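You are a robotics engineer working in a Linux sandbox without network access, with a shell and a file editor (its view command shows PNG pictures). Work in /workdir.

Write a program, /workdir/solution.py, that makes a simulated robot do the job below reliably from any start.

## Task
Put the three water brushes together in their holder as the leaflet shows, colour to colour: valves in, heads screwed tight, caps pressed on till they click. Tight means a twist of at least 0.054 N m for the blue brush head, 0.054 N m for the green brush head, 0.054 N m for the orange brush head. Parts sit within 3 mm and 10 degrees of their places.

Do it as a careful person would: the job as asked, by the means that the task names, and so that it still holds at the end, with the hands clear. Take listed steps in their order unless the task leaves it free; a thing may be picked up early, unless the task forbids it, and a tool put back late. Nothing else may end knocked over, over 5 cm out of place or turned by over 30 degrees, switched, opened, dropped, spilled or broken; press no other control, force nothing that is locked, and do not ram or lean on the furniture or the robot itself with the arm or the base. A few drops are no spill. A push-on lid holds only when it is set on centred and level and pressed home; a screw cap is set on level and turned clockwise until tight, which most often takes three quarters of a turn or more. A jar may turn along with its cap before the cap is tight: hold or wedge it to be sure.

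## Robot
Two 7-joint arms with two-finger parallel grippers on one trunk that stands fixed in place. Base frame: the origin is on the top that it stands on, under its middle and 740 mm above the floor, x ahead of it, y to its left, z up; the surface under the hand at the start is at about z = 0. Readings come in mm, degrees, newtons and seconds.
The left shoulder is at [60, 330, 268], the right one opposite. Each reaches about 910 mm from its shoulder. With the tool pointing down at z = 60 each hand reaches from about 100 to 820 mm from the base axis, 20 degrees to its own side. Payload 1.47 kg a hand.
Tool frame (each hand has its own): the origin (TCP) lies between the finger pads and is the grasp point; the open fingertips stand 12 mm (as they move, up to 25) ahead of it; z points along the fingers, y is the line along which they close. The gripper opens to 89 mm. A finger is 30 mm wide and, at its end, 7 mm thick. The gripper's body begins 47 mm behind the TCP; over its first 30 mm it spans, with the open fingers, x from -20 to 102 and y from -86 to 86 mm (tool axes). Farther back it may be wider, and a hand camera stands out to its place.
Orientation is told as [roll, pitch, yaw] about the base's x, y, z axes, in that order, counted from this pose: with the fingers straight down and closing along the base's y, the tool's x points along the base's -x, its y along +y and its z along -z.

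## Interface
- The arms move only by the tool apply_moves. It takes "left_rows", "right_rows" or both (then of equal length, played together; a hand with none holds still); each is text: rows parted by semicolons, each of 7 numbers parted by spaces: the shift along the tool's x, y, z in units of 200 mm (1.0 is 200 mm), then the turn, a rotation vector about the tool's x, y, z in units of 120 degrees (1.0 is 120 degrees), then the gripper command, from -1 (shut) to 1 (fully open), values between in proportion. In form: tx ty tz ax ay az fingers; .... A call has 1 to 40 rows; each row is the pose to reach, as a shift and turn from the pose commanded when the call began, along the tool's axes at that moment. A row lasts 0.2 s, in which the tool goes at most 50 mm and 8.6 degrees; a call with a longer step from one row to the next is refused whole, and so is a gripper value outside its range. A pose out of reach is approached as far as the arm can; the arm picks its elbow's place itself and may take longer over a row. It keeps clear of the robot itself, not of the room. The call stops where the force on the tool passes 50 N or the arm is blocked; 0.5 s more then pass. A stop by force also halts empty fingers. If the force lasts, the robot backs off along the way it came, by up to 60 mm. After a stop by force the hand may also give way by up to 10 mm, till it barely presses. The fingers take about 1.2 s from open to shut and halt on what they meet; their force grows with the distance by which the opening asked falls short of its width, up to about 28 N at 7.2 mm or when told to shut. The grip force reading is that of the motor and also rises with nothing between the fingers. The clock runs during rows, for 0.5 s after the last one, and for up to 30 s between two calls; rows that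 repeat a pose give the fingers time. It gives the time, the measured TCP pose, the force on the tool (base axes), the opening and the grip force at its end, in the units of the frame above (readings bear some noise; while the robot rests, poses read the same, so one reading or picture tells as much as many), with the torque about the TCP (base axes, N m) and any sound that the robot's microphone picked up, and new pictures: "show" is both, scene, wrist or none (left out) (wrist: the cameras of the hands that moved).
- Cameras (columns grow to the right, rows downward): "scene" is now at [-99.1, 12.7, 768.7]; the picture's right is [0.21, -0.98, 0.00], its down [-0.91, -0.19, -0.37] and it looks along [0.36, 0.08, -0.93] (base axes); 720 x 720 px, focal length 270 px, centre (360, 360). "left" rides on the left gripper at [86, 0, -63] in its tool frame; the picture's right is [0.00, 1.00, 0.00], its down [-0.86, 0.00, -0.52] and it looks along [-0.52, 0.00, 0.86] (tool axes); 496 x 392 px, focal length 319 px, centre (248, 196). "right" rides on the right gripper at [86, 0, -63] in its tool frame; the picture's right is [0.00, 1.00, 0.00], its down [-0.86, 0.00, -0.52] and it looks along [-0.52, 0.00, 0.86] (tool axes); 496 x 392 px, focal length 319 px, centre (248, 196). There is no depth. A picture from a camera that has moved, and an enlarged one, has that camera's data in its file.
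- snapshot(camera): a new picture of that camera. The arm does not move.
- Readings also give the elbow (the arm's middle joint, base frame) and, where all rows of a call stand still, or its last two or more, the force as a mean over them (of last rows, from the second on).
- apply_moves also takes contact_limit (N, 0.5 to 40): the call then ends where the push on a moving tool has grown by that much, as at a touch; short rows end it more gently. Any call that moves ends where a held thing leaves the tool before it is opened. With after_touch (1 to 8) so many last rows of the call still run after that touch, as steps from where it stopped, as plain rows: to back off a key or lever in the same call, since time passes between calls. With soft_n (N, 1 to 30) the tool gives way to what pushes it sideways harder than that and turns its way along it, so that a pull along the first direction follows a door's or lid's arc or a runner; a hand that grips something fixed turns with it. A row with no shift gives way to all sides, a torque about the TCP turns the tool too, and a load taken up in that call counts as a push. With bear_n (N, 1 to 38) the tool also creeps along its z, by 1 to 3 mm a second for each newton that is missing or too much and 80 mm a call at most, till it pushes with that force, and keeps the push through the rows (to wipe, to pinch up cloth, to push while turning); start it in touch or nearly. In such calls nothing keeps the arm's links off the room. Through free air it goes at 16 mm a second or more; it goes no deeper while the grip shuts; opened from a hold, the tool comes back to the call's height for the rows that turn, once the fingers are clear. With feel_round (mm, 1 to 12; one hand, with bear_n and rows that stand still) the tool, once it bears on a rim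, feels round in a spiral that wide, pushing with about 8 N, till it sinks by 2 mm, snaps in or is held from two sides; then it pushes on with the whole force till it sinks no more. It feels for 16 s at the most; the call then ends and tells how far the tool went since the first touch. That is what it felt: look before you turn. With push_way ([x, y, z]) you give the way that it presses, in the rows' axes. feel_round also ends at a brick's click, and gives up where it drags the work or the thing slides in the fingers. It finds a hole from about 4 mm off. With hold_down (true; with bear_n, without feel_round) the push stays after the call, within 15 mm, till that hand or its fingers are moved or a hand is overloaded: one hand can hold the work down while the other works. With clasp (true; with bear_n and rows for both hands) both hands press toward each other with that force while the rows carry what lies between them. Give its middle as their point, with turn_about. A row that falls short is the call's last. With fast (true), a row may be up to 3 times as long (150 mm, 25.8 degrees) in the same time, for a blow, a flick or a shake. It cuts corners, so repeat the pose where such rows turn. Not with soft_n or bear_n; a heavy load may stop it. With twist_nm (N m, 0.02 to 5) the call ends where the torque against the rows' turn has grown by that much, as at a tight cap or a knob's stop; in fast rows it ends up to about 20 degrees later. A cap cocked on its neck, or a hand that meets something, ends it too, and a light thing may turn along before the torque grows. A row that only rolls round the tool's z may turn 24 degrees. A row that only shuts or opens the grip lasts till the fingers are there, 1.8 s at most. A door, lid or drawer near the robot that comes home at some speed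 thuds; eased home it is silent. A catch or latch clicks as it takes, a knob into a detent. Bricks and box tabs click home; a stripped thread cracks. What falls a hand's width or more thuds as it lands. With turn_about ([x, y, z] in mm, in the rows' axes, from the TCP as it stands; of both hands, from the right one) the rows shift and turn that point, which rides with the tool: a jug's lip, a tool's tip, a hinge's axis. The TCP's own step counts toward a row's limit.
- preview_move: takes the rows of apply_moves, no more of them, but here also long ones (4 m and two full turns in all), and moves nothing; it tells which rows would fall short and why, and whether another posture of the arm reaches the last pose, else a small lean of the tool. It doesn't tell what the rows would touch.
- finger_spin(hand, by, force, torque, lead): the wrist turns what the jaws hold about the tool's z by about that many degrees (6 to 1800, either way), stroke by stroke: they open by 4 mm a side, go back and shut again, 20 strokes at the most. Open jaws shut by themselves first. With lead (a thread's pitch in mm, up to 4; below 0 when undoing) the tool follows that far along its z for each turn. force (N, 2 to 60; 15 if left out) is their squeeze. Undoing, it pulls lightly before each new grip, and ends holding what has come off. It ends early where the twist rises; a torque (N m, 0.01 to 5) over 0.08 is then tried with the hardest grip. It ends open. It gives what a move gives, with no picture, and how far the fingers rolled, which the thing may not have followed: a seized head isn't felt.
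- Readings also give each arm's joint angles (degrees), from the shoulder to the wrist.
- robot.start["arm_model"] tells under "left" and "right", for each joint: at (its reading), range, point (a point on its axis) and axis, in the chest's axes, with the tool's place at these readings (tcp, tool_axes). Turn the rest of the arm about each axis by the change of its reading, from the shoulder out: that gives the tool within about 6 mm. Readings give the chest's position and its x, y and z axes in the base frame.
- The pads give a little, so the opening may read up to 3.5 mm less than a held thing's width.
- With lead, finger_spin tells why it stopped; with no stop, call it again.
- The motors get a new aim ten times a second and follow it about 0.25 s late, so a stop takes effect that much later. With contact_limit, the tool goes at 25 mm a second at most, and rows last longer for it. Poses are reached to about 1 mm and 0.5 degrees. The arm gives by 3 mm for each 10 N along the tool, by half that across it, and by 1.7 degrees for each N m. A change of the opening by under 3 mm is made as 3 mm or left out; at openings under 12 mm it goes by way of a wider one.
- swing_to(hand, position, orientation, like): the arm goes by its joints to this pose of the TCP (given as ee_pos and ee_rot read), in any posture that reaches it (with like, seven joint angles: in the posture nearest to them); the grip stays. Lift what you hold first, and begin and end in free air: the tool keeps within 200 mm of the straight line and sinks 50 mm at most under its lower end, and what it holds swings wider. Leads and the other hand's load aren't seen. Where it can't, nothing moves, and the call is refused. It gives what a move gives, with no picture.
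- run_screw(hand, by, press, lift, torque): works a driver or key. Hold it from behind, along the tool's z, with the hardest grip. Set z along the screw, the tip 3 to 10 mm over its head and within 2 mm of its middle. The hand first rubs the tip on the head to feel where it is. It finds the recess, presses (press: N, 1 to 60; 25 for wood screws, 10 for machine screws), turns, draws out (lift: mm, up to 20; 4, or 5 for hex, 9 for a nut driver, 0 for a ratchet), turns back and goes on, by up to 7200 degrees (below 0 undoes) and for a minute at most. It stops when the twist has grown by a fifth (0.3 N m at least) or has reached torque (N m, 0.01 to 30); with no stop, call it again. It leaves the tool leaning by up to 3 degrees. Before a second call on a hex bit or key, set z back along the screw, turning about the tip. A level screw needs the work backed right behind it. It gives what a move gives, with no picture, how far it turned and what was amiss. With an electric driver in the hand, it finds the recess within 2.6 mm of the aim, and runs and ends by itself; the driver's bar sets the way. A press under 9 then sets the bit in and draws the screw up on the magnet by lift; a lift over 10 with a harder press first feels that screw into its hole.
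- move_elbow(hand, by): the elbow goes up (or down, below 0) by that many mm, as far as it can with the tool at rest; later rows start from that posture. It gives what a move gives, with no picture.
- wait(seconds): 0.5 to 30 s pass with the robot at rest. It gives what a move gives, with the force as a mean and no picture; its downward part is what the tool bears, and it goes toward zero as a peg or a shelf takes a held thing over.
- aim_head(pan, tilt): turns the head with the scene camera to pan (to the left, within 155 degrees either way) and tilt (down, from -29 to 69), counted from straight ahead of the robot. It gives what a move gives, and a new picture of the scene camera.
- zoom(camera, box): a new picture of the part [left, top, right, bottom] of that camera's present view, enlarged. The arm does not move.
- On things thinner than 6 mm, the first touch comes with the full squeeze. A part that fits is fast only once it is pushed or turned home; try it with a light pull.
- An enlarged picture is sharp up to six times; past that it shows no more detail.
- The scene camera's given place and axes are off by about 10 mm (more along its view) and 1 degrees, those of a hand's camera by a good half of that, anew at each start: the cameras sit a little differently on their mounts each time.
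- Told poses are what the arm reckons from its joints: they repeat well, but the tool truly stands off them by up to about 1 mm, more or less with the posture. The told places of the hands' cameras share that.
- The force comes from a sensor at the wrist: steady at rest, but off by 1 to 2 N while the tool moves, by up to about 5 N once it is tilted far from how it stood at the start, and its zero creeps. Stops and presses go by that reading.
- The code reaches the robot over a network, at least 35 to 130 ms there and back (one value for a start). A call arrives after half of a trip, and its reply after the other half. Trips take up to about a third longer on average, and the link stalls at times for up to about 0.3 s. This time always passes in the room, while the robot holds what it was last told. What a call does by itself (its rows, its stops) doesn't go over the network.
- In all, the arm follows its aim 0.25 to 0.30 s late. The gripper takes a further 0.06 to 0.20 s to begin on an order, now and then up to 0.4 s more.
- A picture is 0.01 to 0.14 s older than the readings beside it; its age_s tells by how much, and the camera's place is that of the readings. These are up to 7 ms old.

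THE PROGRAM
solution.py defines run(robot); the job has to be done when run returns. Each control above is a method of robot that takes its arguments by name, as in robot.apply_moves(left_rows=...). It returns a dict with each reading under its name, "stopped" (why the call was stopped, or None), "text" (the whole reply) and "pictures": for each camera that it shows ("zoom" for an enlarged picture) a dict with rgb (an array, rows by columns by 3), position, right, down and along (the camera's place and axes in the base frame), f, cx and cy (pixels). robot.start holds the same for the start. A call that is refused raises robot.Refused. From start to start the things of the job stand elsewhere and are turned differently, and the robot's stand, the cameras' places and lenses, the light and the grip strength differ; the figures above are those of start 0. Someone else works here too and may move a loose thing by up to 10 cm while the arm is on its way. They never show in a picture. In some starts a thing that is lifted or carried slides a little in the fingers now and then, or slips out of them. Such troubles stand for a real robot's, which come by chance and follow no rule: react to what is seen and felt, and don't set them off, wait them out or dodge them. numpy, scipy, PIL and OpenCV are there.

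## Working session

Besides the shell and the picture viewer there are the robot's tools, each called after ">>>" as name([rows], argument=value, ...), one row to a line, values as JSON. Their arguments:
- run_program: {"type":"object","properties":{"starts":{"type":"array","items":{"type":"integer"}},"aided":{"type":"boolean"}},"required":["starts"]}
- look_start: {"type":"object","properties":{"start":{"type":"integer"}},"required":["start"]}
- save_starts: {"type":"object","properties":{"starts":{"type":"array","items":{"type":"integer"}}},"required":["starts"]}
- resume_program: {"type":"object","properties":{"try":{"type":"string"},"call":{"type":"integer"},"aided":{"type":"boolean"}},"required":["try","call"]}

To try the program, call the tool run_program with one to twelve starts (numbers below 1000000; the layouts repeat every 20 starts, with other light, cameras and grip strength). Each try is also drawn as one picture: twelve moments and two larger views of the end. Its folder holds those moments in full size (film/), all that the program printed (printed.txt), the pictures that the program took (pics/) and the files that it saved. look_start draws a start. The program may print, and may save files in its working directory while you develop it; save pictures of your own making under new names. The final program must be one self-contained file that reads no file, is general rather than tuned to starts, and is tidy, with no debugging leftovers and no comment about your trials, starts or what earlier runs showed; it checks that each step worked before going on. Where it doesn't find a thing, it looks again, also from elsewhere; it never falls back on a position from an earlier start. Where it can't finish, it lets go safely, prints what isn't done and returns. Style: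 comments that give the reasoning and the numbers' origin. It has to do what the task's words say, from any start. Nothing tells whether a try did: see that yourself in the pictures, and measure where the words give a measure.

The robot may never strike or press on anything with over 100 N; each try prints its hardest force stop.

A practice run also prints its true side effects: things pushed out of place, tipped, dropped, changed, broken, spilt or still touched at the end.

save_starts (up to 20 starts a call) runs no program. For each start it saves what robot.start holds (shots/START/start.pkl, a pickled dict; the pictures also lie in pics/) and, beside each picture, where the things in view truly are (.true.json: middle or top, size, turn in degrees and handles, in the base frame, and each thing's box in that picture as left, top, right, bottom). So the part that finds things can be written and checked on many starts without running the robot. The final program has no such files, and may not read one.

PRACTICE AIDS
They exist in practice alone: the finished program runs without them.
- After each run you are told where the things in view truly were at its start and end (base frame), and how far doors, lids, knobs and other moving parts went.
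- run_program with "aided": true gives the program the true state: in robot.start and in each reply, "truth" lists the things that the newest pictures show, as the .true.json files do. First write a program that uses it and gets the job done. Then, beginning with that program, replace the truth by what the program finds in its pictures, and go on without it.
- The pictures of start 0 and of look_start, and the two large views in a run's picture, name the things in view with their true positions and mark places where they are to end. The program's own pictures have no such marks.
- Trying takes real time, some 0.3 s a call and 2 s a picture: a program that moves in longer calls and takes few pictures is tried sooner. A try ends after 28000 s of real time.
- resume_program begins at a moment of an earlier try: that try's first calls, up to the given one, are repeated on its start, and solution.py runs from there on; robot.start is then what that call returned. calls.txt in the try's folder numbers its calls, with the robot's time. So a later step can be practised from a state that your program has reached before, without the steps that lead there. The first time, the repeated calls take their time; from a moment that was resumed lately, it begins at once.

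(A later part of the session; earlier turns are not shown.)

```bash
cd /workdir; cat src/k_job.py
```

```text
# ---------------------------------------------------------------------------------------------------
# The job
# ---------------------------------------------------------------------------------------------------

KINDS = ("barrel", "valve", "head", "cap")  # the leaflet's steps
FINE = (4, 2.5, 1.5, 1, 0.7)  # reaches of a fit in close pictures
THREAD_PITCH, THREAD_RISE = 1.5, 4.4  # a head stands this much higher before its three turns
TIGHT = 0.12  # N m: twice what is asked, since the wrist reads to 0.01 only; a head bears 0.3
# For each kind: how far above its seat a part is surely in, the step in which the mouth is searched for,
# and the push in N. A barrel needs a firm one to slide down the chamfer of its socket, which cannot give way.
ENTRY = {"barrel": (20, 1.0, 12), "valve": (5, 0.9, 4.5), "head": (THREAD_RISE + 4, 0.7, 4.5), "cap": (6, 1.2, 4.5)}
# The middle and two rings of a hexagonal grid, each taken crosswise.
SEARCH = np.array([radius * heading(first + angle)[:2] for radius, first in ((1, 0), (1.73, 30), (2, 0))
                   for angle in (0, 180, 60, 240, 120, 300)])


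class Job:
    def __init__(self, robot):
        self.world, readings = World(), dict(robot.start)
        self.hands = [Hand(robot, name, readings, self.world) for name in ("left", "right")]
        self.hands[0].other, self.hands[1].other = self.hands[::-1]
        self.world.pedestals = [hand.arm.shoulder for hand in self.hands]
        for hand in self.hands:  # the walls are no nearer than where the arms are
            self.world.walls = np.maximum(self.world.walls, (hand.body()[:, :2] + hand.body()[:, 3:]).max(0) + 15)
        self.world.parts = [Part(kind, colour) for kind in KINDS for colour in COLOURS]
        self.scout = Scout(self.world, self.hands)
        self.finished, self.clicked = [], []

    # Taking and putting down

    def look_before_touching(self, hand, part, posture, opening):
        """Bring a hand near a part and give the part's pose as that hand sees it, which is what its fingers need."""
        hand.go_to(posture, FULL_OPENING, sink=False)  # fingers less far apart would hide the part
        pictures = hand.look_both_ways(carry(part.pose, part.shape.bounds(9)))
        starts = [part.pose]
        if part.kind == "cap":  # its ends are much alike, and here they are seen best
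            starts.append(part.pose @ shift(z=part.shape.length) @ turn(x=180))
        hidden = functools.partial(self.world.hidden, without=self.world.brush(part.colour))  # it may be stuck on it
        fits = [fit_part(part, start, pictures, hidden, (2, 0.8, 3), FINE, slack=0.1) for start in starts]
        place, support = likeliest(part, fits)
        note(f"look {part}", support=[f[1] for f in fits], moved=(inverse(part.pose) @ place)[:3, 3], turned=rotation_vector(inverse(part.pose) @ place))
        if support < SEEN:
            part.pose, part.seated = None, False
            raise Setback(f"the {part} is not where it was")
        ends = [(0, 0, 0), (0, 0, part.shape.length)]
        if np.linalg.norm(carry(place, ends) - carry(part.pose, ends), axis=1).max() > 6:
            part.pose = bedded(part.shape, place, self.world)
            raise Setback(f"the {part} lies otherwise than was planned for")
        hand.grip(opening)
        hand.glide(posture)
        return place

    def pick(self, part, grasp):
        hand, shape = grasp.hand, part.shape
        place = self.look_before_touching(hand, part, grasp.posture, grasp.opening)
        tool = place @ grasp.tool
        hand.way_out = shift(*STAND_OFF * grasp.way) @ tool
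        hand.line(shift(*(shape.radius + 20) * grasp.way) @ tool, step=15, rest=1)
        if not hand.line(shift(*6 * grasp.way) @ tool, step=3, contact_limit=5):
            hand.line(tool, step=1.5, rest=1, contact_limit=5)
        if np.linalg.norm(hand.tool[:3, 3] - tool[:3, 3]) > 2.5:
            hand.back_out()
            self.scout.inspect(part, doubt=6)
            raise Setback(f"the fingers met something on their way to the {part}")
        hand.grip(0)
        if not -3.5 < hand.opening - 2 * shape.radius < 2.5:
            hand.grip(grasp.opening)
            hand.back_out()
            self.scout.inspect(part, doubt=6)
            raise Setback(f"the fingers did not shut on the {part} as they should")
        # The pads have brought the part's axis into the plane between them.
        origin, axis = (inverse(hand.tool) @ place)[:3, [3, 2]].T * (1, 0, 1)
        hand.held, hand.in_hand, part.pose = part, frame(origin, axis, (1e-3, 0, -1)), None
        hand.back_out()

    def look_in_hand(self, hand, pictures):
        """Find how the held part sits now: it may have slid or turned in the plane between the pads.

        The hand's own camera lies in that plane, so it takes a second picture, from the side, to tell.
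        """
        part, shape = hand.held, hand.held.shape
        tool = pictures[0].told @ inverse(CAMERA_MOUNT)
        start, pivot = tool @ hand.in_hand, np.clip(inverse(hand.in_hand)[2, 3] - 15, *shape.grip)
        outline = outline_of(shape.pieces)
        spread = (3, 0.5, 3, 1, 8, 0.5) if len(pictures) > 1 else (0.02, 0.5, 1, 1, 0.05, 0.5)
        place, support = fit(outline, start, pictures, spread, FINE[1:], self.world.hidden, pivot, 0.02)
        if support < 0.6 and len(pictures) > 1:
            starts = [varied(start, (across, 0, along, 0, lean, 0), pivot)
                      for across, along in ((0, 0), (-5, 0), (5, 0), (0, -6), (0, 6)) for lean in (0, -15, 15)]
            fits = [fit(outline, one, pictures, spread, (6,) + FINE, self.world.hidden, pivot, 0.02) for one in starts]
            place, support = max([(place, support + 0.03)] + fits, key=lambda found: found[1])
        change = inverse(start) @ place
        note(f"in hand {part}", n=len(pictures), support=support, moved=change[:3, 3], turned=rotation_vector(change))
        if support < 0.35:
            raise Setback(f"the {part} is not seen well in the fingers")
        hand.in_hand = inverse(tool) @ place

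    def release(self, hand, place):
        part, hand.held = hand.held, None
        part.pose = place
        hand.grip(2 * part.shape.radius + 10)

    def put_aside(self, hand):
        """Put the held part down on free table."""
        part = hand.held
        place, tool, posture = plan_putting_aside(hand, part, self.hands)
        note(f"aside {part}", at=place[:3, 3], axis=place[:3, 2])
        hand.go_to(posture)
        hand.way_out = shift(z=STAND_OFF) @ tool
        hand.line(shift(z=14) @ tool, step=15)
        hand.line(shift(z=-3) @ tool, step=1.2, contact_limit=4)
        self.release(hand, place)
        hand.back_out()
        self.scout.inspect(part, doubt=8)

    def nudge(self, plan):
        """Roll or push a part away from what it lies against."""
        hand, part = plan.hand, plan.part
        note(f"nudge {part}", stroke=plan.stroke, rolls=plan.rolls)
        place = self.look_before_touching(hand, part, plan.posture, 0)
        tool = shift(*carry(place, [part.shape.length / 2 * UP])[0] - part.middle) @ plan.tool
        hand.way_out = shift(z=STAND_OFF) @ tool
        hand.line(shift(z=10 if plan.rolls else 26) @ tool, step=15)
        hand.line(shift(z=-5 * plan.rolls) @ tool, step=1.2, contact_limit=4)
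        if abs(hand.tool[2, 3] - tool[2, 3]) < 3.5:
            if plan.rolls:
                hand.line(shift(z=-1.5) @ hand.aim)  # the arm gives 3 mm for 10 N, so this bears with 5 N
            hand.line(shift(*plan.stroke) @ hand.aim, step=2, contact_limit=8)
            part.pose, hand.way_out = plan.after, shift(z=STAND_OFF) @ hand.tool
        hand.back_out()
        self.scout.inspect(part, doubt=10)

    def free_up(self, part):
        """Move a part that cannot be gripped in a way fit for setting it in, or what hems it in, by one step.

        Gives whether the part itself now lies on free table.
        """
        for one in [part] + neighbours(part, self.world):
            grasp = plan_grasp(one, self.hands)
            if grasp is not None:
                self.pick(one, grasp)
                self.put_aside(grasp.hand)
                return one is part
        self.nudge(plan_nudge(part, self.hands))
        return False

    def awkward_parts(self):
        """Go through the job in thought, to find the parts that will be out of reach when their turn comes."""
        awkward = []
        with contextlib.ExitStack() as thought:
            for part in self.world.parts:
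                if part.pose is not None and plan_grasp(part, self.hands, self.world.seat(part)) is None:
                    awkward.append(part)
                thought.enter_context(imagined(part, self.world.seat(part)))
        return awkward

    # Setting in

    def look_at_stack(self, part, base, pictures, play):
        """The pose of the socket's floor under a part's brush, which may be play mm off; None if it is hidden.

        The brush's seated parts are fitted as one body; before there are any, the holder's patches.
        """
        beneath = self.world.brush(part.colour)
        pieces = [(name, corners + one.shape.seat * UP) for one in beneath for name, corners in one.shape.pieces]
        patches = inverse(self.world.seat(Part("barrel", part.colour))) @ self.world.holder
        pieces = pieces or [(name, carry(patches, corners)) for name, corners in PATCHES]
        lean = play / 2 if beneath else 0.1  # the socket lets a barrel lean and turn a little
        place, support = fit(outline_of(pieces), base, pictures, (play, play, play, lean, lean, 6 * lean),
                             (6,) * (play > 2) + FINE, functools.partial(self.world.hidden, without=beneath),
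                             part.shape.mouth[2], 0.08)
        note(f"stack {part}", by=pictures[0].hand.name, support=support, moved=(carry(place, [part.shape.mouth]) - carry(base, [part.shape.mouth]))[0], turned=rotation_vector(inverse(base) @ place))
        return place if support > 0.35 else None

    def line_up(self, hand, base, target, watched):
        """Measure the held part and its seat in the same pictures, so that the cameras' errors cancel."""
        part = hand.held
        around = np.vstack([carry(base, target), carry(hand.tool @ hand.in_hand, part.shape.bounds(9, 0, 40))])
        pictures = [hand.picture(around)]
        seen = self.look_at_stack(part, base, pictures, 0.3)
        base = base if seen is None else seen
        if watched:
            side = hand.other.picture(around)
            seen = self.look_at_stack(part, base, [side], 3)
            if seen is not None:
                # The two arms' ideas of a place differ by about 2 mm; the seat tells by how much.
                side.told = shift(*(base - seen)[:3] @ (*part.shape.mouth, 1)) @ side.told
                pictures.append(side)
        self.look_in_hand(hand, pictures)
        return base

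    @staticmethod
    def feel_for_mouth(hand, tool_at):
        """Lower the held part gently at spots round its aim, till it goes in; gives whether it has.

        Rubbing would drag the brush along, so it is lifted between the spots, but only just: a head that
        has got over the valve is kept on it, which then guides it to the neck.
        """
        (sure, step, push), height = ENTRY[hand.held.kind], hand.held.shape.sinks + 1
        for offset in np.vstack([(0, 0), step * SEARCH]):
            hand.reach(tool_at(height + 2, offset), step=4)
            hand.line(tool_at(-0.5, offset), step=1.3, contact_limit=push)
            height = hand.tool[2, 3] - tool_at(0)[2, 3]
            note(f"peck {hand.held}", offset=offset, height=height, heard=hand.heard)
            if height < sure:
                return True
        return False

    def set_in(self, hand):
        """Bring the held part over its seat, line it up by sight, lower it till it is in, and let go."""
        part, world, shape = hand.held, self.world, hand.held.shape
        spin, posture, _ = plan_setting(hand, part, inverse(hand.in_hand), world.seat(part), leeway=3)
        if posture is None:
            raise Setback(f"the {part} cannot be set in as it is held")
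        hand.go_to(posture)
        base = world.seat(part) @ shift(z=-shape.seat)
        target = box_corners((28, 30, 0) if part.kind == "barrel" else (14, 14, 16)) + shape.mouth
        target[:, 2] -= 12 * (part.kind != "barrel")
        seen = self.look_at_stack(part, base, hand.look_both_ways(carry(base, target)), 2)
        base = base if seen is None else seen  # the holder is bolted down, so its place stays good to 2 mm

        def tool_at(height, offset=(0, 0)):
            seat = pose(world.holder[:3, :3], carry(base, [shape.mouth])[0] - shape.sinks * UP)
            return seat @ spin @ shift(*offset, height) @ inverse(hand.in_hand)

        hand.way_out = hand.aim
        hand.line(tool_at(shape.sinks + 20), step=10, contact_limit=5)
        sights = [carry(hand.tool @ hand.in_hand, shape.skin(0, 9 if part.kind == "valve" else 40)),
                  carry(base, (target - target.mean(0)) * 0.6 + target.mean(0))]
        watched = self.scout.post_observer(hand, sights, world.brush(part.colour))
        base, hand.heard = self.line_up(hand, base, target, watched), ""
        for _ in range(3):
            hand.way_out = tool_at(shape.sinks + 35)
            hand.reach(tool_at(shape.sinks + 8), step=10)
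            base = self.line_up(hand, base, target, watched)
            if self.feel_for_mouth(hand, tool_at):
                break
        else:
            raise Setback(f"the {part} does not go in")
        if "snap" in hand.heard:
            self.clicked.append(part)
        hand.way_out, part.seated = hand.tool @ shift(z=-STAND_OFF), True
        self.release(hand, world.seat(part) @ shift(z=THREAD_RISE * (part.kind == "head")))
        hand.back_out()

    def find_on_brush(self, part, seat, pictures):
        """The pose of a part that should be on its seat. If it is not, it counts as loose again."""
        shape = part.shape
        beneath = self.world.brush(part.colour) if part.kind != "valve" else [part]  # the neck hides a valve's stem
        hidden = functools.partial(self.world.hidden, without=beneath)
        fits = [fit_part(part, seat @ shift(z=z), pictures, hidden, (1, 3, 1.5), FINE, slack=0.1)
                for z in np.arange(0, shape.sinks + 3, 5)]
        # A long part's sides fit at any height, so a higher place has to fit clearly better.
        place, support = max(fits, key=lambda found: found[1] - 0.1 * (abs(found[0][2, 3] - part.pose[2, 3]) > 3))
        height = place[2, 3] - seat[2, 3]
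        note(f"seated {part}", height=height, support=support, off=(inverse(seat) @ place)[:2, 3], tilt=tilt_of(place))
        if support < 0.35 or height > ENTRY[part.kind][0] + 2:
            part.pose, part.seated = place if support > SEEN else None, False
            raise Setback(f"the {part} has not stayed in its place")
        return place

    def check_seated(self, part):
        """Measure from the side how high a part sits, against the holder's patches in the same picture."""
        world, seat = self.world, self.world.seat(part)
        top = carry(seat, part.shape.skin(part.shape.sinks if part.kind in ("barrel", "valve") else 0, np.inf))
        patches = carry(world.holder, np.vstack([corners for _, corners in PATCHES]))
        around = np.vstack([carry(seat, part.shape.bounds(15, part.shape.length - 18)), patches])
        ways = [(distance * direction(azimuth, rise), rise / 20)
                for azimuth in range(0, 360, 20) for rise in (20, 35) for distance in (280, 360)]
        picture = self.scout.close_picture(around, ways, [top, patches], world.brush(part.colour))
        holder, _ = fit(outline_of(PATCHES), world.holder, [picture], (2, 2, 2, 0.2, 0.2, 0.5), FINE, world.hidden)
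        seat = holder @ inverse(world.holder) @ seat
        height = self.find_on_brush(part, seat, [picture])[2, 3] - seat[2, 3]
        if height > 3:
            raise Setback(f"the {part} stands {height:.0f} mm too high")

    # Making fast

    def from_above(self, part, tip_height, opening):
        """Bring a hand over a seated part, fingers down: the hand, and its pose with the tips at that height on it."""
        options, load = [], gripper_balls(opening)
        for hand, yaw in itertools.product(self.hands, range(0, 360, 45)):
            tool = frame(carry(part.pose, [(tip_height + fingertip(opening)) * UP])[0], -UP, heading(yaw))
            posture, cost = hand.postures([shift(z=STAND_OFF) @ tool, tool], load)
            if posture is not None:
                cost += crowding(self.world.clearance(carry_balls(tool, load[load[:, 3] > 6])), 25)
                cost += 0.3 * posture[6] ** 2 + 0.1 * np.abs(posture - hand.q).sum()  # the wrist needs room to roll
                options.append((cost, hand, posture, tool))
        if not options:
            raise Setback("no hand can get above the holder")
        _, hand, posture, tool = min(options, key=lambda option: option[0])
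        hand.go_to(posture, opening)
        place = self.find_on_brush(part, self.world.seat(part), hand.look_both_ways(carry(part.pose, part.shape.bounds(9))))
        tool = shift(*(place - part.pose)[:3] @ (0, 0, tip_height, 1)) @ tool
        hand.way_out = shift(z=STAND_OFF) @ tool
        return hand, tool

    def screw_tight(self, head):
        """Spin the head down its thread, then try it with a twist of its own."""
        hand, tool = self.from_above(head, 7, 34)
        if hand.line(tool, step=6, rest=1, contact_limit=6):
            raise Setback(f"the fingers met something on their way to the {head}")
        try:
            for _ in range(5):
                hand.call("finger_spin", may_stop=True, hand=hand.name, by=1440, lead=THREAD_PITCH, torque=TIGHT)
                hand.aim = hand.tool
                note("spun", rolled=hand.readings.get("fingers rolled"), z=hand.tool[2, 3] - tool[2, 3])
                if self.is_tight(hand, head):
                    break
            else:
                raise Setback(f"the {head} does not get tight")
        finally:
            hand.grip(34)
            hand.back_out()
        head.pose = self.world.seat(head)

    @staticmethod
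    def is_tight(hand, head):
        """Clockwise is a positive roll. The barrel first turns by its play in the socket, about 11 degrees."""
        hand.grip(34)
        if hand.q[6] * hand.arm.roll_sign > np.radians(90):
            hand.line(hand.aim @ turn(z=-80))
        hand.grip(0)
        if abs(hand.opening - 2 * head.shape.radius) > 3.5:
            raise Setback(f"the {head} is not between the fingers")
        before = hand.read("torque")[2]
        tight = hand.line(hand.aim @ turn(z=60), degrees=2, twist_nm=TIGHT)
        twist = abs(hand.read("torque")[2] - before)
        note("twist", twist=twist, tight=tight)
        hand.grip(34)
        return tight

    def press_home(self, cap):
        """Push on the cap with the shut fingertips, a step at a time, till it clicks."""
        hand, tool = self.from_above(cap, cap.shape.length, 0)
        hand.line(shift(z=7) @ tool, step=15, rest=2)
        idle, push, hand.heard = hand.read("contact_force")[2], 0.0, ""
        try:
            if not hand.line(shift(z=-5) @ tool, step=1, contact_limit=4):
                raise Setback(f"the {cap} is not felt on its brush")
            # Push fits take up to 35 N, and the robot stops by itself at 50 N.
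            for _ in range(14):
                if "snap" in hand.heard or push > 39:
                    break
                hand.line(hand.aim @ shift(z=1.2), rest=2)
                push = hand.read("contact_force")[2] - idle
            note("press", push=push, heard=hand.heard)
        finally:
            hand.back_out()
        if "snap" not in hand.heard:
            raise Setback(f"the {cap} has not clicked")
        self.clicked.append(cap)

    # The whole

    def recover(self):
        """After a setback: get the fingers out, and put down what they still hold."""
        for hand in self.hands:
            hand.back_out()
            if hand.held is not None:
                self.put_aside(hand)

    def persist(self, part, step, tries):
        """Repeat a step, which tells when it has reached its end; gives whether it has."""
        setbacks = 0
        for _ in range(tries + 8):
            try:
                self.recover()
                if step(part):
                    return True
            except Setback as setback:
                print(f"Setback: {setback}")
                part.failures += 1
                setbacks += 1
                if setbacks == tries:
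                    break
        return False

    def make_room(self, part):
        if part.pose is None:
            self.scout.survey([part])
        return self.free_up(part)

    def mount(self, part):
        if not part.seated:
            if part.pose is None:
                self.scout.survey([part])
            grasp = plan_grasp(part, self.hands, self.world.seat(part))
            if grasp is None:
                self.free_up(part)
                return False
            self.pick(part, grasp)
            self.set_in(grasp.hand)
        if part.kind == "head":
            self.screw_tight(part)
        if part.kind == "cap" and part not in self.clicked:
            self.press_home(part)
        self.check_seated(part)
        return True

    def assemble(self):
        parts = self.world.parts
        self.persist(parts[0], lambda _: self.scout.survey(parts) or True, 2)
        if self.world.holder is None:
            return
        # While no brush stands in the holder there is more room to move such parts.
        for part in self.awkward_parts():
            self.persist(part, self.make_room, 3)
        for k, part in enumerate(parts):
            beneath = parts[k - len(COLOURS)] if k >= len(COLOURS) else None
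            if (beneath is None or beneath in self.finished) and self.persist(part, self.mount, 6):
                self.finished.append(part)
                print(f"Done: {part}")

    def leave(self):
        with contextlib.suppress(Setback):
            self.recover()
        for hand in self.hands:
            with contextlib.suppress(Setback):
                hand.go_to(hand.home)


def run(robot):
    job = Job(robot)
    try:
        job.assemble()
    finally:
        job.leave()
    missing = [str(part) for part in job.world.parts if part not in job.finished]
    print("Not done: " + ", ".join(missing) if missing else "All three brushes are put together.")
```

```bash
cd /workdir; cat src/c_arm.py src/d_world.py src/e_shapes.py
```

```text
# ---------------------------------------------------------------------------------------------------
# The robot's shape and kinematics
# ---------------------------------------------------------------------------------------------------

FULL_OPENING = 89.0
PAD_HALF_WIDTH, PAD_LENGTH, PAD_CORNER = 15.5, 40.0, 3.0  # measured in pictures of the fingers
CAMERA_MOUNT = frame((86, 0, -63), (-0.5171, 0, 0.8559), (0, 1, 0))  # in the tool frame, as specified
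CAMERA_SPREAD = 196 / 319  # half the height of its picture over its focal length


def fingertip(opening):
    """How far the fingertips stand ahead of the TCP: they swing on 55 mm links from 12 (open) to 25."""
    return np.sqrt(55 ** 2 - (opening / 2 - 8.95) ** 2) - 30.04


def gripper_balls(opening):
    """The gripper as rows of (x, y, z, radius) in the tool frame, measured in pictures of it.

    The fingers are drawn tightly, since they have to pass between things; the rest has 3 to 5 mm to spare.
    """
    y, tip = opening / 2, fingertip(opening)
    finger = [(x, y + 3.5, tip - 3.5, 3.5) for x in np.linspace(-12, 12, 7)]
    finger += [(x, y + 3.5, tip - z, 3.5) for x in (-12, 12) for z in np.linspace(8, 36.5, 7)]
    finger += [(x, y + 8, tip - z, 5.5) for x in (-3.5, 3.5) for z in (14, 22, 30, 38)]
    finger += [(0, v, z, 11) for v, z in np.linspace((y + 8, tip - 46), (47 + 0.35 * opening, -49), 4)]
    body = [(0, v, z, 30) for v in (-28, 0, 28) for z in (-73, -100)]
    body += [(0, v, z, 42) for v in (-14, 14) for z in (-132, -165)]
    body += [(-42, 0, -95, 24), (-42, 0, -113, 24), (55, 0, -100, 24), (86, 0, -78, 23), (92, 0, -90, 23)]
    return np.vstack([finger, np.multiply(finger, (1, -1, 1, 1)), body])


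def finger_boxes(opening):
    """The pads and the fingers' backs as (pose, half sizes) in the tool frame, with half a mm to spare."""
    y, tip = opening / 2, fingertip(opening)
    return [(shift(0, side * (y + out), tip - back), half) for side in (-1, 1)
            for out, back, half in ((3.5, 20, (16, 4, 20.5)), (10, 29, (9, 4, 19)))]


def thinned(balls):
    """Every large ball and every fourth small one: enough where centimetres are kept free."""
    return balls[(balls[:, 3] > 6) | (np.arange(len(balls)) % 4 == 0)]


def carry_balls(a, balls):
    centres = carry(a, balls[:, :3])
    return np.concatenate([centres, np.broadcast_to(balls[:, 3:], centres.shape[:-1] + (1,))], -1)


def gap_between(a, b):
    """The least gap between two sets of balls, for each entry of a stack."""
    apart = np.linalg.norm(a[..., :, None, :3] - b[..., None, :, :3], axis=-1)
    return (apart - a[..., :, None, 3] - b[..., None, :, 3]).min((-1, -2))


class Arm:
    """Kinematics of one arm from the robot's own model; every method works on a stack of postures."""

    def __init__(self, start, name):
        model = start["arm_model"][name]
        chest = pose(np.transpose(start["chest axes"]), start["chest position"])
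        self.zero, self.limits = np.radians(model["at"]), np.radians(model["range"])
        self.points = carry(chest, model["point"])
        self.axes = unit(np.array(model["axis"]) @ chest[:3, :3].T)
        self.tool = chest @ frame(model["tcp"], model["tool_axes"][2], model["tool_axes"][0])
        self.shoulder = self.points[0]
        self.roll_sign = np.sign(self.axes[6] @ self.tool[:3, 2])  # the last joint's way in a roll about the tool's z
        # The arm is kept from reaching round behind the mast, from leaning far back and from stretching.
        self.ease = self.limits.copy()
        self.ease[0], self.ease[1, 0], self.ease[3, 0] = np.radians((-112, 112)), np.radians(-66), np.radians(36)

    def forward(self, q):
        """The tool's pose, and a point on each joint's axis with that axis."""
        rot, move = np.tile(np.eye(3), (len(q), 1, 1)), np.zeros((len(q), 3))
        points, axes = [], []
        for point, axis, angle in zip(self.points, self.axes, (q - self.zero).T[:, :, None, None]):
            points.append(rot @ point + move)
            axes.append(rot @ axis)
            k = np.cross(np.eye(3), axis)
            rot = rot @ (np.eye(3) + np.sin(angle) * k + (1 - np.cos(angle)) * (k @ k))
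            move = points[-1] - rot @ point
        chain = np.tile(np.eye(4), (len(q), 1, 1))
        chain[:, :3, :3], chain[:, :3, 3] = rot, move
        return chain @ self.tool, np.stack(points, 1), np.stack(axes, 1)

    def solve(self, goal, q, rounds=40):
        """Damped least squares from the postures q to a pose: the postures, and which of them reach it."""
        lever = 200.0  # a radian of turn counts like this many mm
        for _ in range(rounds):
            tool, points, axes = self.forward(q)
            twist = np.cross(tool[:, :3, :3], goal[..., :3, :3], axis=-2).sum(-1) / 2
            error = np.hstack([(goal[..., :3, 3] - tool[:, :3, 3]) / lever, twist])
            jac = np.concatenate([np.cross(axes, tool[:, None, :3, 3] - points) / lever, axes], 2)
            normal = jac.transpose(0, 2, 1) @ jac + 1e-3 * np.eye(6)
            step = (jac @ np.linalg.solve(normal, error[..., None]))[..., 0]
            step /= np.maximum(1, np.abs(step).max(1, keepdims=True) / 0.4)
            q = np.clip(q + step, *self.limits.T)
        miss = np.abs(tool - goal)[:, :3] * (lever, lever, lever, 1)
        return q, miss.max((1, 2)) < 1.0

    def seeds(self, goal):
        """Elbow-up postures that face the goal, with the elbow swung out and the wrist rolled by steps."""
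        way = goal[:3, 3] - 200 * goal[:3, 2] - self.shoulder
        facing = np.degrees(np.arctan2(way[1], way[0])) * self.axes[0, 2]
        return np.radians([(facing - swing, -20, swing, 115, 0, 75, roll)
                           for swing in (-70, -35, 0, 35, 70) for roll in (-130, 0, 130)])

    def strain(self, q):
        """How awkward postures are; infinite within 8 degrees of a limit, where the arm leaves its path."""
        room = np.degrees(np.minimum(q - self.ease[:, 0], self.ease[:, 1] - q))
        cost = (np.maximum(0, 1 - room / 30) ** 2).sum(1) * 4
        cost += np.maximum(0, 1 - np.abs(q[:, 5]) / 0.6) ** 2 * 3  # the wrist is singular when straight
        cost += 0.3 * q[:, 2] ** 2 + 0.15 * q[:, 4] ** 2
        return np.where(room.min(1) < 8, np.inf, cost)

    def balls(self, q):
        """The tool's pose and the links as balls: the pedestal and upper arm, and the forearm and wrist.

        The joint housings stand out sideways; they are drawn on both sides, which leaves some to spare.
        """
        tool, points, axes = self.forward(q)
        shoulder, bend, elbow, wrist = points[:, 1], points[:, 2], points[:, 3], points[:, 5]
        forearm = wrist + 190 * unit(axes[:, 4] * ((elbow - wrist) * axes[:, 4]).sum(1, keepdims=True))
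        knuckle = tool[:, :3, 3] - 247 * tool[:, :3, 2]
        upper = [(shoulder * (1, 1, 0) + z * UP, 66) for z in (0, 60, 120, 180)]
        upper += [(shoulder + (bend - shoulder) * t + side * (1 - t) * axes[:, 1], 60)
                  for t in (0, 0.25, 0.5, 0.75) for side in (-40, 40)] + [(bend, 58)]
        lower = [(elbow + (forearm - elbow) * t + side * (1 - t) * axes[:, 3], 54)
                 for t in (0, 0.35, 0.7) for side in (-50, 50)]
        lower += [(forearm + (wrist - forearm) * t + side * t * axes[:, 5], 47)
                  for t in (0, 0.33, 0.67, 1) for side in (-35, 35)]
        lower += [(knuckle + z * tool[:, :3, 2], 44) for z in (-5, 40)]
        upper, lower = (np.stack([np.column_stack([c, np.full(len(q), r)]) for c, r in links], 1)
                        for links in (upper, lower))
        return tool, upper, lower


# ---------------------------------------------------------------------------------------------------
# What is in the way
# ---------------------------------------------------------------------------------------------------

MAP_CORNER, MAP_CELL, MAP_SHAPE = np.array([-20.0, -400.0]), 2.0, (380, 520)

NO_SCREENS = ([], np.zeros((0, 4)))


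class World:
    """The obstacles, as signed distances."""

    def __init__(self):
        # Till the table is mapped the hands stay at the height at which they start, above all on it.
        self.floor, self.walls = 270.0, np.array([600.0, 484.0])
        self.bare, self.clutter = None, None  # maps: where the table is bare, and the distance from clutter
        # Boxes are (pose, half sizes). The head's mast stands between the arms: foot, foot plate and pole.
        self.boxes = {"foot": (shift(), (48, 48, 75)), "plate": (shift(-15, 0, 88), (85, 30, 22)),
                      "pole": (shift(-45), (75, 38, 900))}
        self.pedestals, self.parts, self.holder = [], [], None

    def box_distance(self, points):
        return np.min([corner_distance(np.abs((points - place[:3, 3]) @ place[:3, :3]) - half)
                       for place, half in self.boxes.values()], 0)

    def part_distance(self, points, without=None):
        return np.min([np.full(points.shape[:-1], np.inf)] + [
            part.distance(points) for part in self.parts if part is not without and part.pose is not None], 0)

    def ground(self, places):
        """The height of what a thing would lie on at these places: the table, the board or the holder."""
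        heights = np.zeros(places.shape[:-1])
        for place, half in (self.boxes[name] for name in ("board", "holder") if name in self.boxes):
            heights[(np.abs((places - place[:2, 3]) @ place[:2, :2]) < half[:2]).all(-1)] = 2 * half[2]
        return heights

    def fixed_distance(self, points):
        gaps = [(self.walls - points[..., :2]).min(-1), self.box_distance(points)]
        gaps += [np.maximum(np.linalg.norm(points[..., :2] - p[:2], axis=-1) - 64, points[..., 2] - 20)
                 for p in self.pedestals]  # the flanges on which the arms stand
        if self.clutter is not None:
            # What is not known more exactly is taken to be as bad as the leaflet's easel on top of the
            # palette: 40 mm straight up from its outline, then rising at 68 degrees to 280 mm.
            cells = np.moveaxis((points[..., :2] - MAP_CORNER) / MAP_CELL, -1, 0)
            side = ndimage.map_coordinates(self.clutter, cells, order=1, mode="nearest") - 3
            height = points[..., 2]
            gaps.append(np.max([side, 0.927 * side + 0.375 * (height - 40), height - 280], 0))
        return np.min(gaps, 0)

    def distance(self, points, without=None, floor=True):
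        gaps = np.minimum(self.fixed_distance(points), self.part_distance(points, without))
        return np.minimum(gaps, points[..., 2] - self.floor) if floor else gaps

    def clearance(self, balls, without=None):
        return (self.distance(balls[..., :3], without) - balls[..., 3]).min(-1)

    def brush(self, colour):
        return [part for part in self.parts if part.seated and part.colour == colour]

    def blocked(self, points, eye, screens, without=()):
        """Which points are hidden from an eye by a fixed box, a seated part, or screens: (boxes, balls)."""
        boxes = [box for name, box in self.boxes.items() if name in ("foot", "plate", "pole", "holder", "board")]
        boxes += [(part.pose @ shift(z=part.shape.length / 2), part.shape.bounds(0)[-1] * (1, 1, 0.5))
                  for part in self.parts if part.seated and part not in without]
        places, halves = (np.array(column) for column in zip(*boxes, *screens[0]))
        rays = points + 3 * unit(eye - points) - eye  # a point on a box's own face is not hidden by it
        first, way = (eye - places[:, None, :3, 3]) @ places[:, :3, :3], rays @ places[:, :3, :3] + 1e-9
        middle, reach = -first / way, halves[:, None] / np.abs(way)
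        in_box = np.maximum((middle - reach).max(-1), 0) < np.minimum((middle + reach).min(-1), 1)
        centres, radii = screens[1][:, :3] - eye, screens[1][:, 3:]
        along, square = centres @ rays.T, (rays ** 2).sum(1)
        share = np.clip(along / square, 0, 1)
        in_ball = (centres ** 2).sum(1)[:, None] - 2 * share * along + share ** 2 * square < radii ** 2
        return in_box.any(0) | in_ball.any(0)

    def hidden(self, points, picture, without=()):
        return self.blocked(points, picture.camera[:3, 3], picture.screens, without)

    def seat(self, part):
        """Where a part belongs, with the x axis of the holder."""
        return self.holder @ shift(0, (COLOURS.index(part.colour) - 1) * SOCKET_PITCH, part.shape.seat - SOCKET_DEPTH)

# ---------------------------------------------------------------------------------------------------
# The things of the job (sizes measured in enlarged pictures)
# ---------------------------------------------------------------------------------------------------

COLOURS = ("orange", "green", "blue")  # the sockets in the order of the holder's y axis
HOLDER_HALF, SOCKET_PITCH, SOCKET_DEPTH = np.array([25.5, 87.5, 19.75]), 58.0, 32.0
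BOARD_HALF, PEG_PITCH, PEG_TOP = np.array([75.0, 80.0, 7.0]), 52.0, 23.0


def ring(radius, z, square=False):
    """Points round a circle, or round a square of this half width whose corners are rounded to 2 mm."""
    angles = (np.arange(32) + 0.5) * np.pi / 16
    ways = np.column_stack([np.cos(angles), np.sin(angles)])
    return np.column_stack([np.sign(ways) * (radius - 2) + 2 * ways if square else radius * ways, np.full(32, z)])


def box_corners(half):
    return np.array(list(itertools.product((-1, 1), repeat=3))) * half


class Shape:
    """A part, with z along its axis from the end that goes in first, as convex pieces of one colour.

    A piece is a list of (z, radius). A mark is a flat disc on top: (colour, z, radius).
    """

    def __init__(self, colour, profiles, grip, seat, sinks, stands, square=False, mark=None, bristles=0.0, droop=0.0):
        self.colour, self.square = colour, square
        self.pieces = [(colour, np.vstack([ring(r, z, square and k == 0) for z, r in profile]))
                       for k, profile in enumerate(profiles)]
        self.mark = mark and (mark[0], ring(mark[2], mark[1]))
        self.grip = grip  # the stretch of the axis over which the part has its full, even width
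        self.seat, self.sinks = seat, sinks  # how high it sits over the socket's floor, and how deep it goes in
        self.mouth = (seat + sinks) * UP  # where its lower end is as it begins to go in
        self.stands = stands  # the ways up in which it can stand
        self.droop = droop  # how far the axis dips when the part lies on the table
        self.profile = np.vstack(profiles).astype(float)
        self.length, self.radius = self.profile.max(0) + (bristles, 0)
        self.rest_height = self.radius - self.length / 2 * np.sin(np.radians(droop))  # of its middle, lying
        self.balls = np.array([(0, 0, z, self.radius_at(z)) for z in np.linspace(4, self.length - 4, 9)])

    def bounds(self, margin, low=0.0, high=np.inf):
        """The corners of a box round a stretch of the part."""
        high = min(high, self.length)
        return box_corners(np.add((self.radius, self.radius, (high - low) / 2), margin)) + (low + high) / 2 * UP

    def skin(self, low, high):
        """Points all over a stretch of the part."""
        return np.vstack([ring(self.radius_at(z), z)[::4] for z in np.linspace(low, min(high, self.profile[-1, 0]), 6)])

    def radius_at(self, z):
        return np.interp(z, *self.profile.T)


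def shape_of(kind, colour):
    if kind == "barrel":
        return Shape("pale " + colour, [[(0, 5.6), (2, 7.5), (83, 7.5), (84.6, 6.5)], [(84.6, 6), (96.5, 5.9)]],
                     grip=(2, 83), seat=0, sinks=SOCKET_DEPTH, stands=(1,), square=True)
    if kind == "valve":
        return Shape("black", [[(0, 2.5), (0.6, 3), (9.8, 3)], [(9.8, 5.95), (17, 5.95), (18, 5)]],
                     grip=(10, 17), seat=86.7, sinks=9.8, stands=(1, -1), mark=("white", 18, 3))
    if kind == "head":
        return Shape("deep " + colour, [[(0, 10), (17.3, 9.85)], [(17.3, 8.05), (27.6, 8.05), (38.8, 3.3)]],
                     grip=(0, 17), seat=84.6, sinks=20, stands=(1,), bristles=16.2, droop=8)
    # A cap's way in is counted from the tip of the head's cone; the bristles pass with 5 mm of play.
    return Shape("pale " + colour, [[(0, 10.2), (12, 10.25), (42, 9.8), (45, 8.1)]],
                 grip=(0, 42), seat=102.4, sinks=22, stands=(1, -1))


class Part:
    def __init__(self, kind, colour):
        self.kind, self.colour, self.shape = kind, colour, shape_of(kind, colour)
        self.pose = None  # None while it is not known where it is
        self.seated = False
        self.failures = 0

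    def __str__(self):
        return f"valve of the {self.colour} brush" if self.kind == "valve" else f"{self.colour} {self.kind}"

    @property
    def middle(self):
        return carry(self.pose, [(0, 0, self.shape.length / 2)])[0]

    @property
    def yaw(self):
        return np.degrees(np.arctan2(self.pose[1, 2], self.pose[0, 2]))

    def distance(self, points):
        local = (points - self.pose[:3, 3]) @ self.pose[:3, :3]
        z, half = local[..., 2], self.shape.length / 2
        out = np.abs(local[..., :2]).max(-1) if self.shape.square else np.linalg.norm(local[..., :2], axis=-1)
        return corner_distance(np.stack([out - self.shape.radius_at(z), np.abs(z - half) - half], -1))
```

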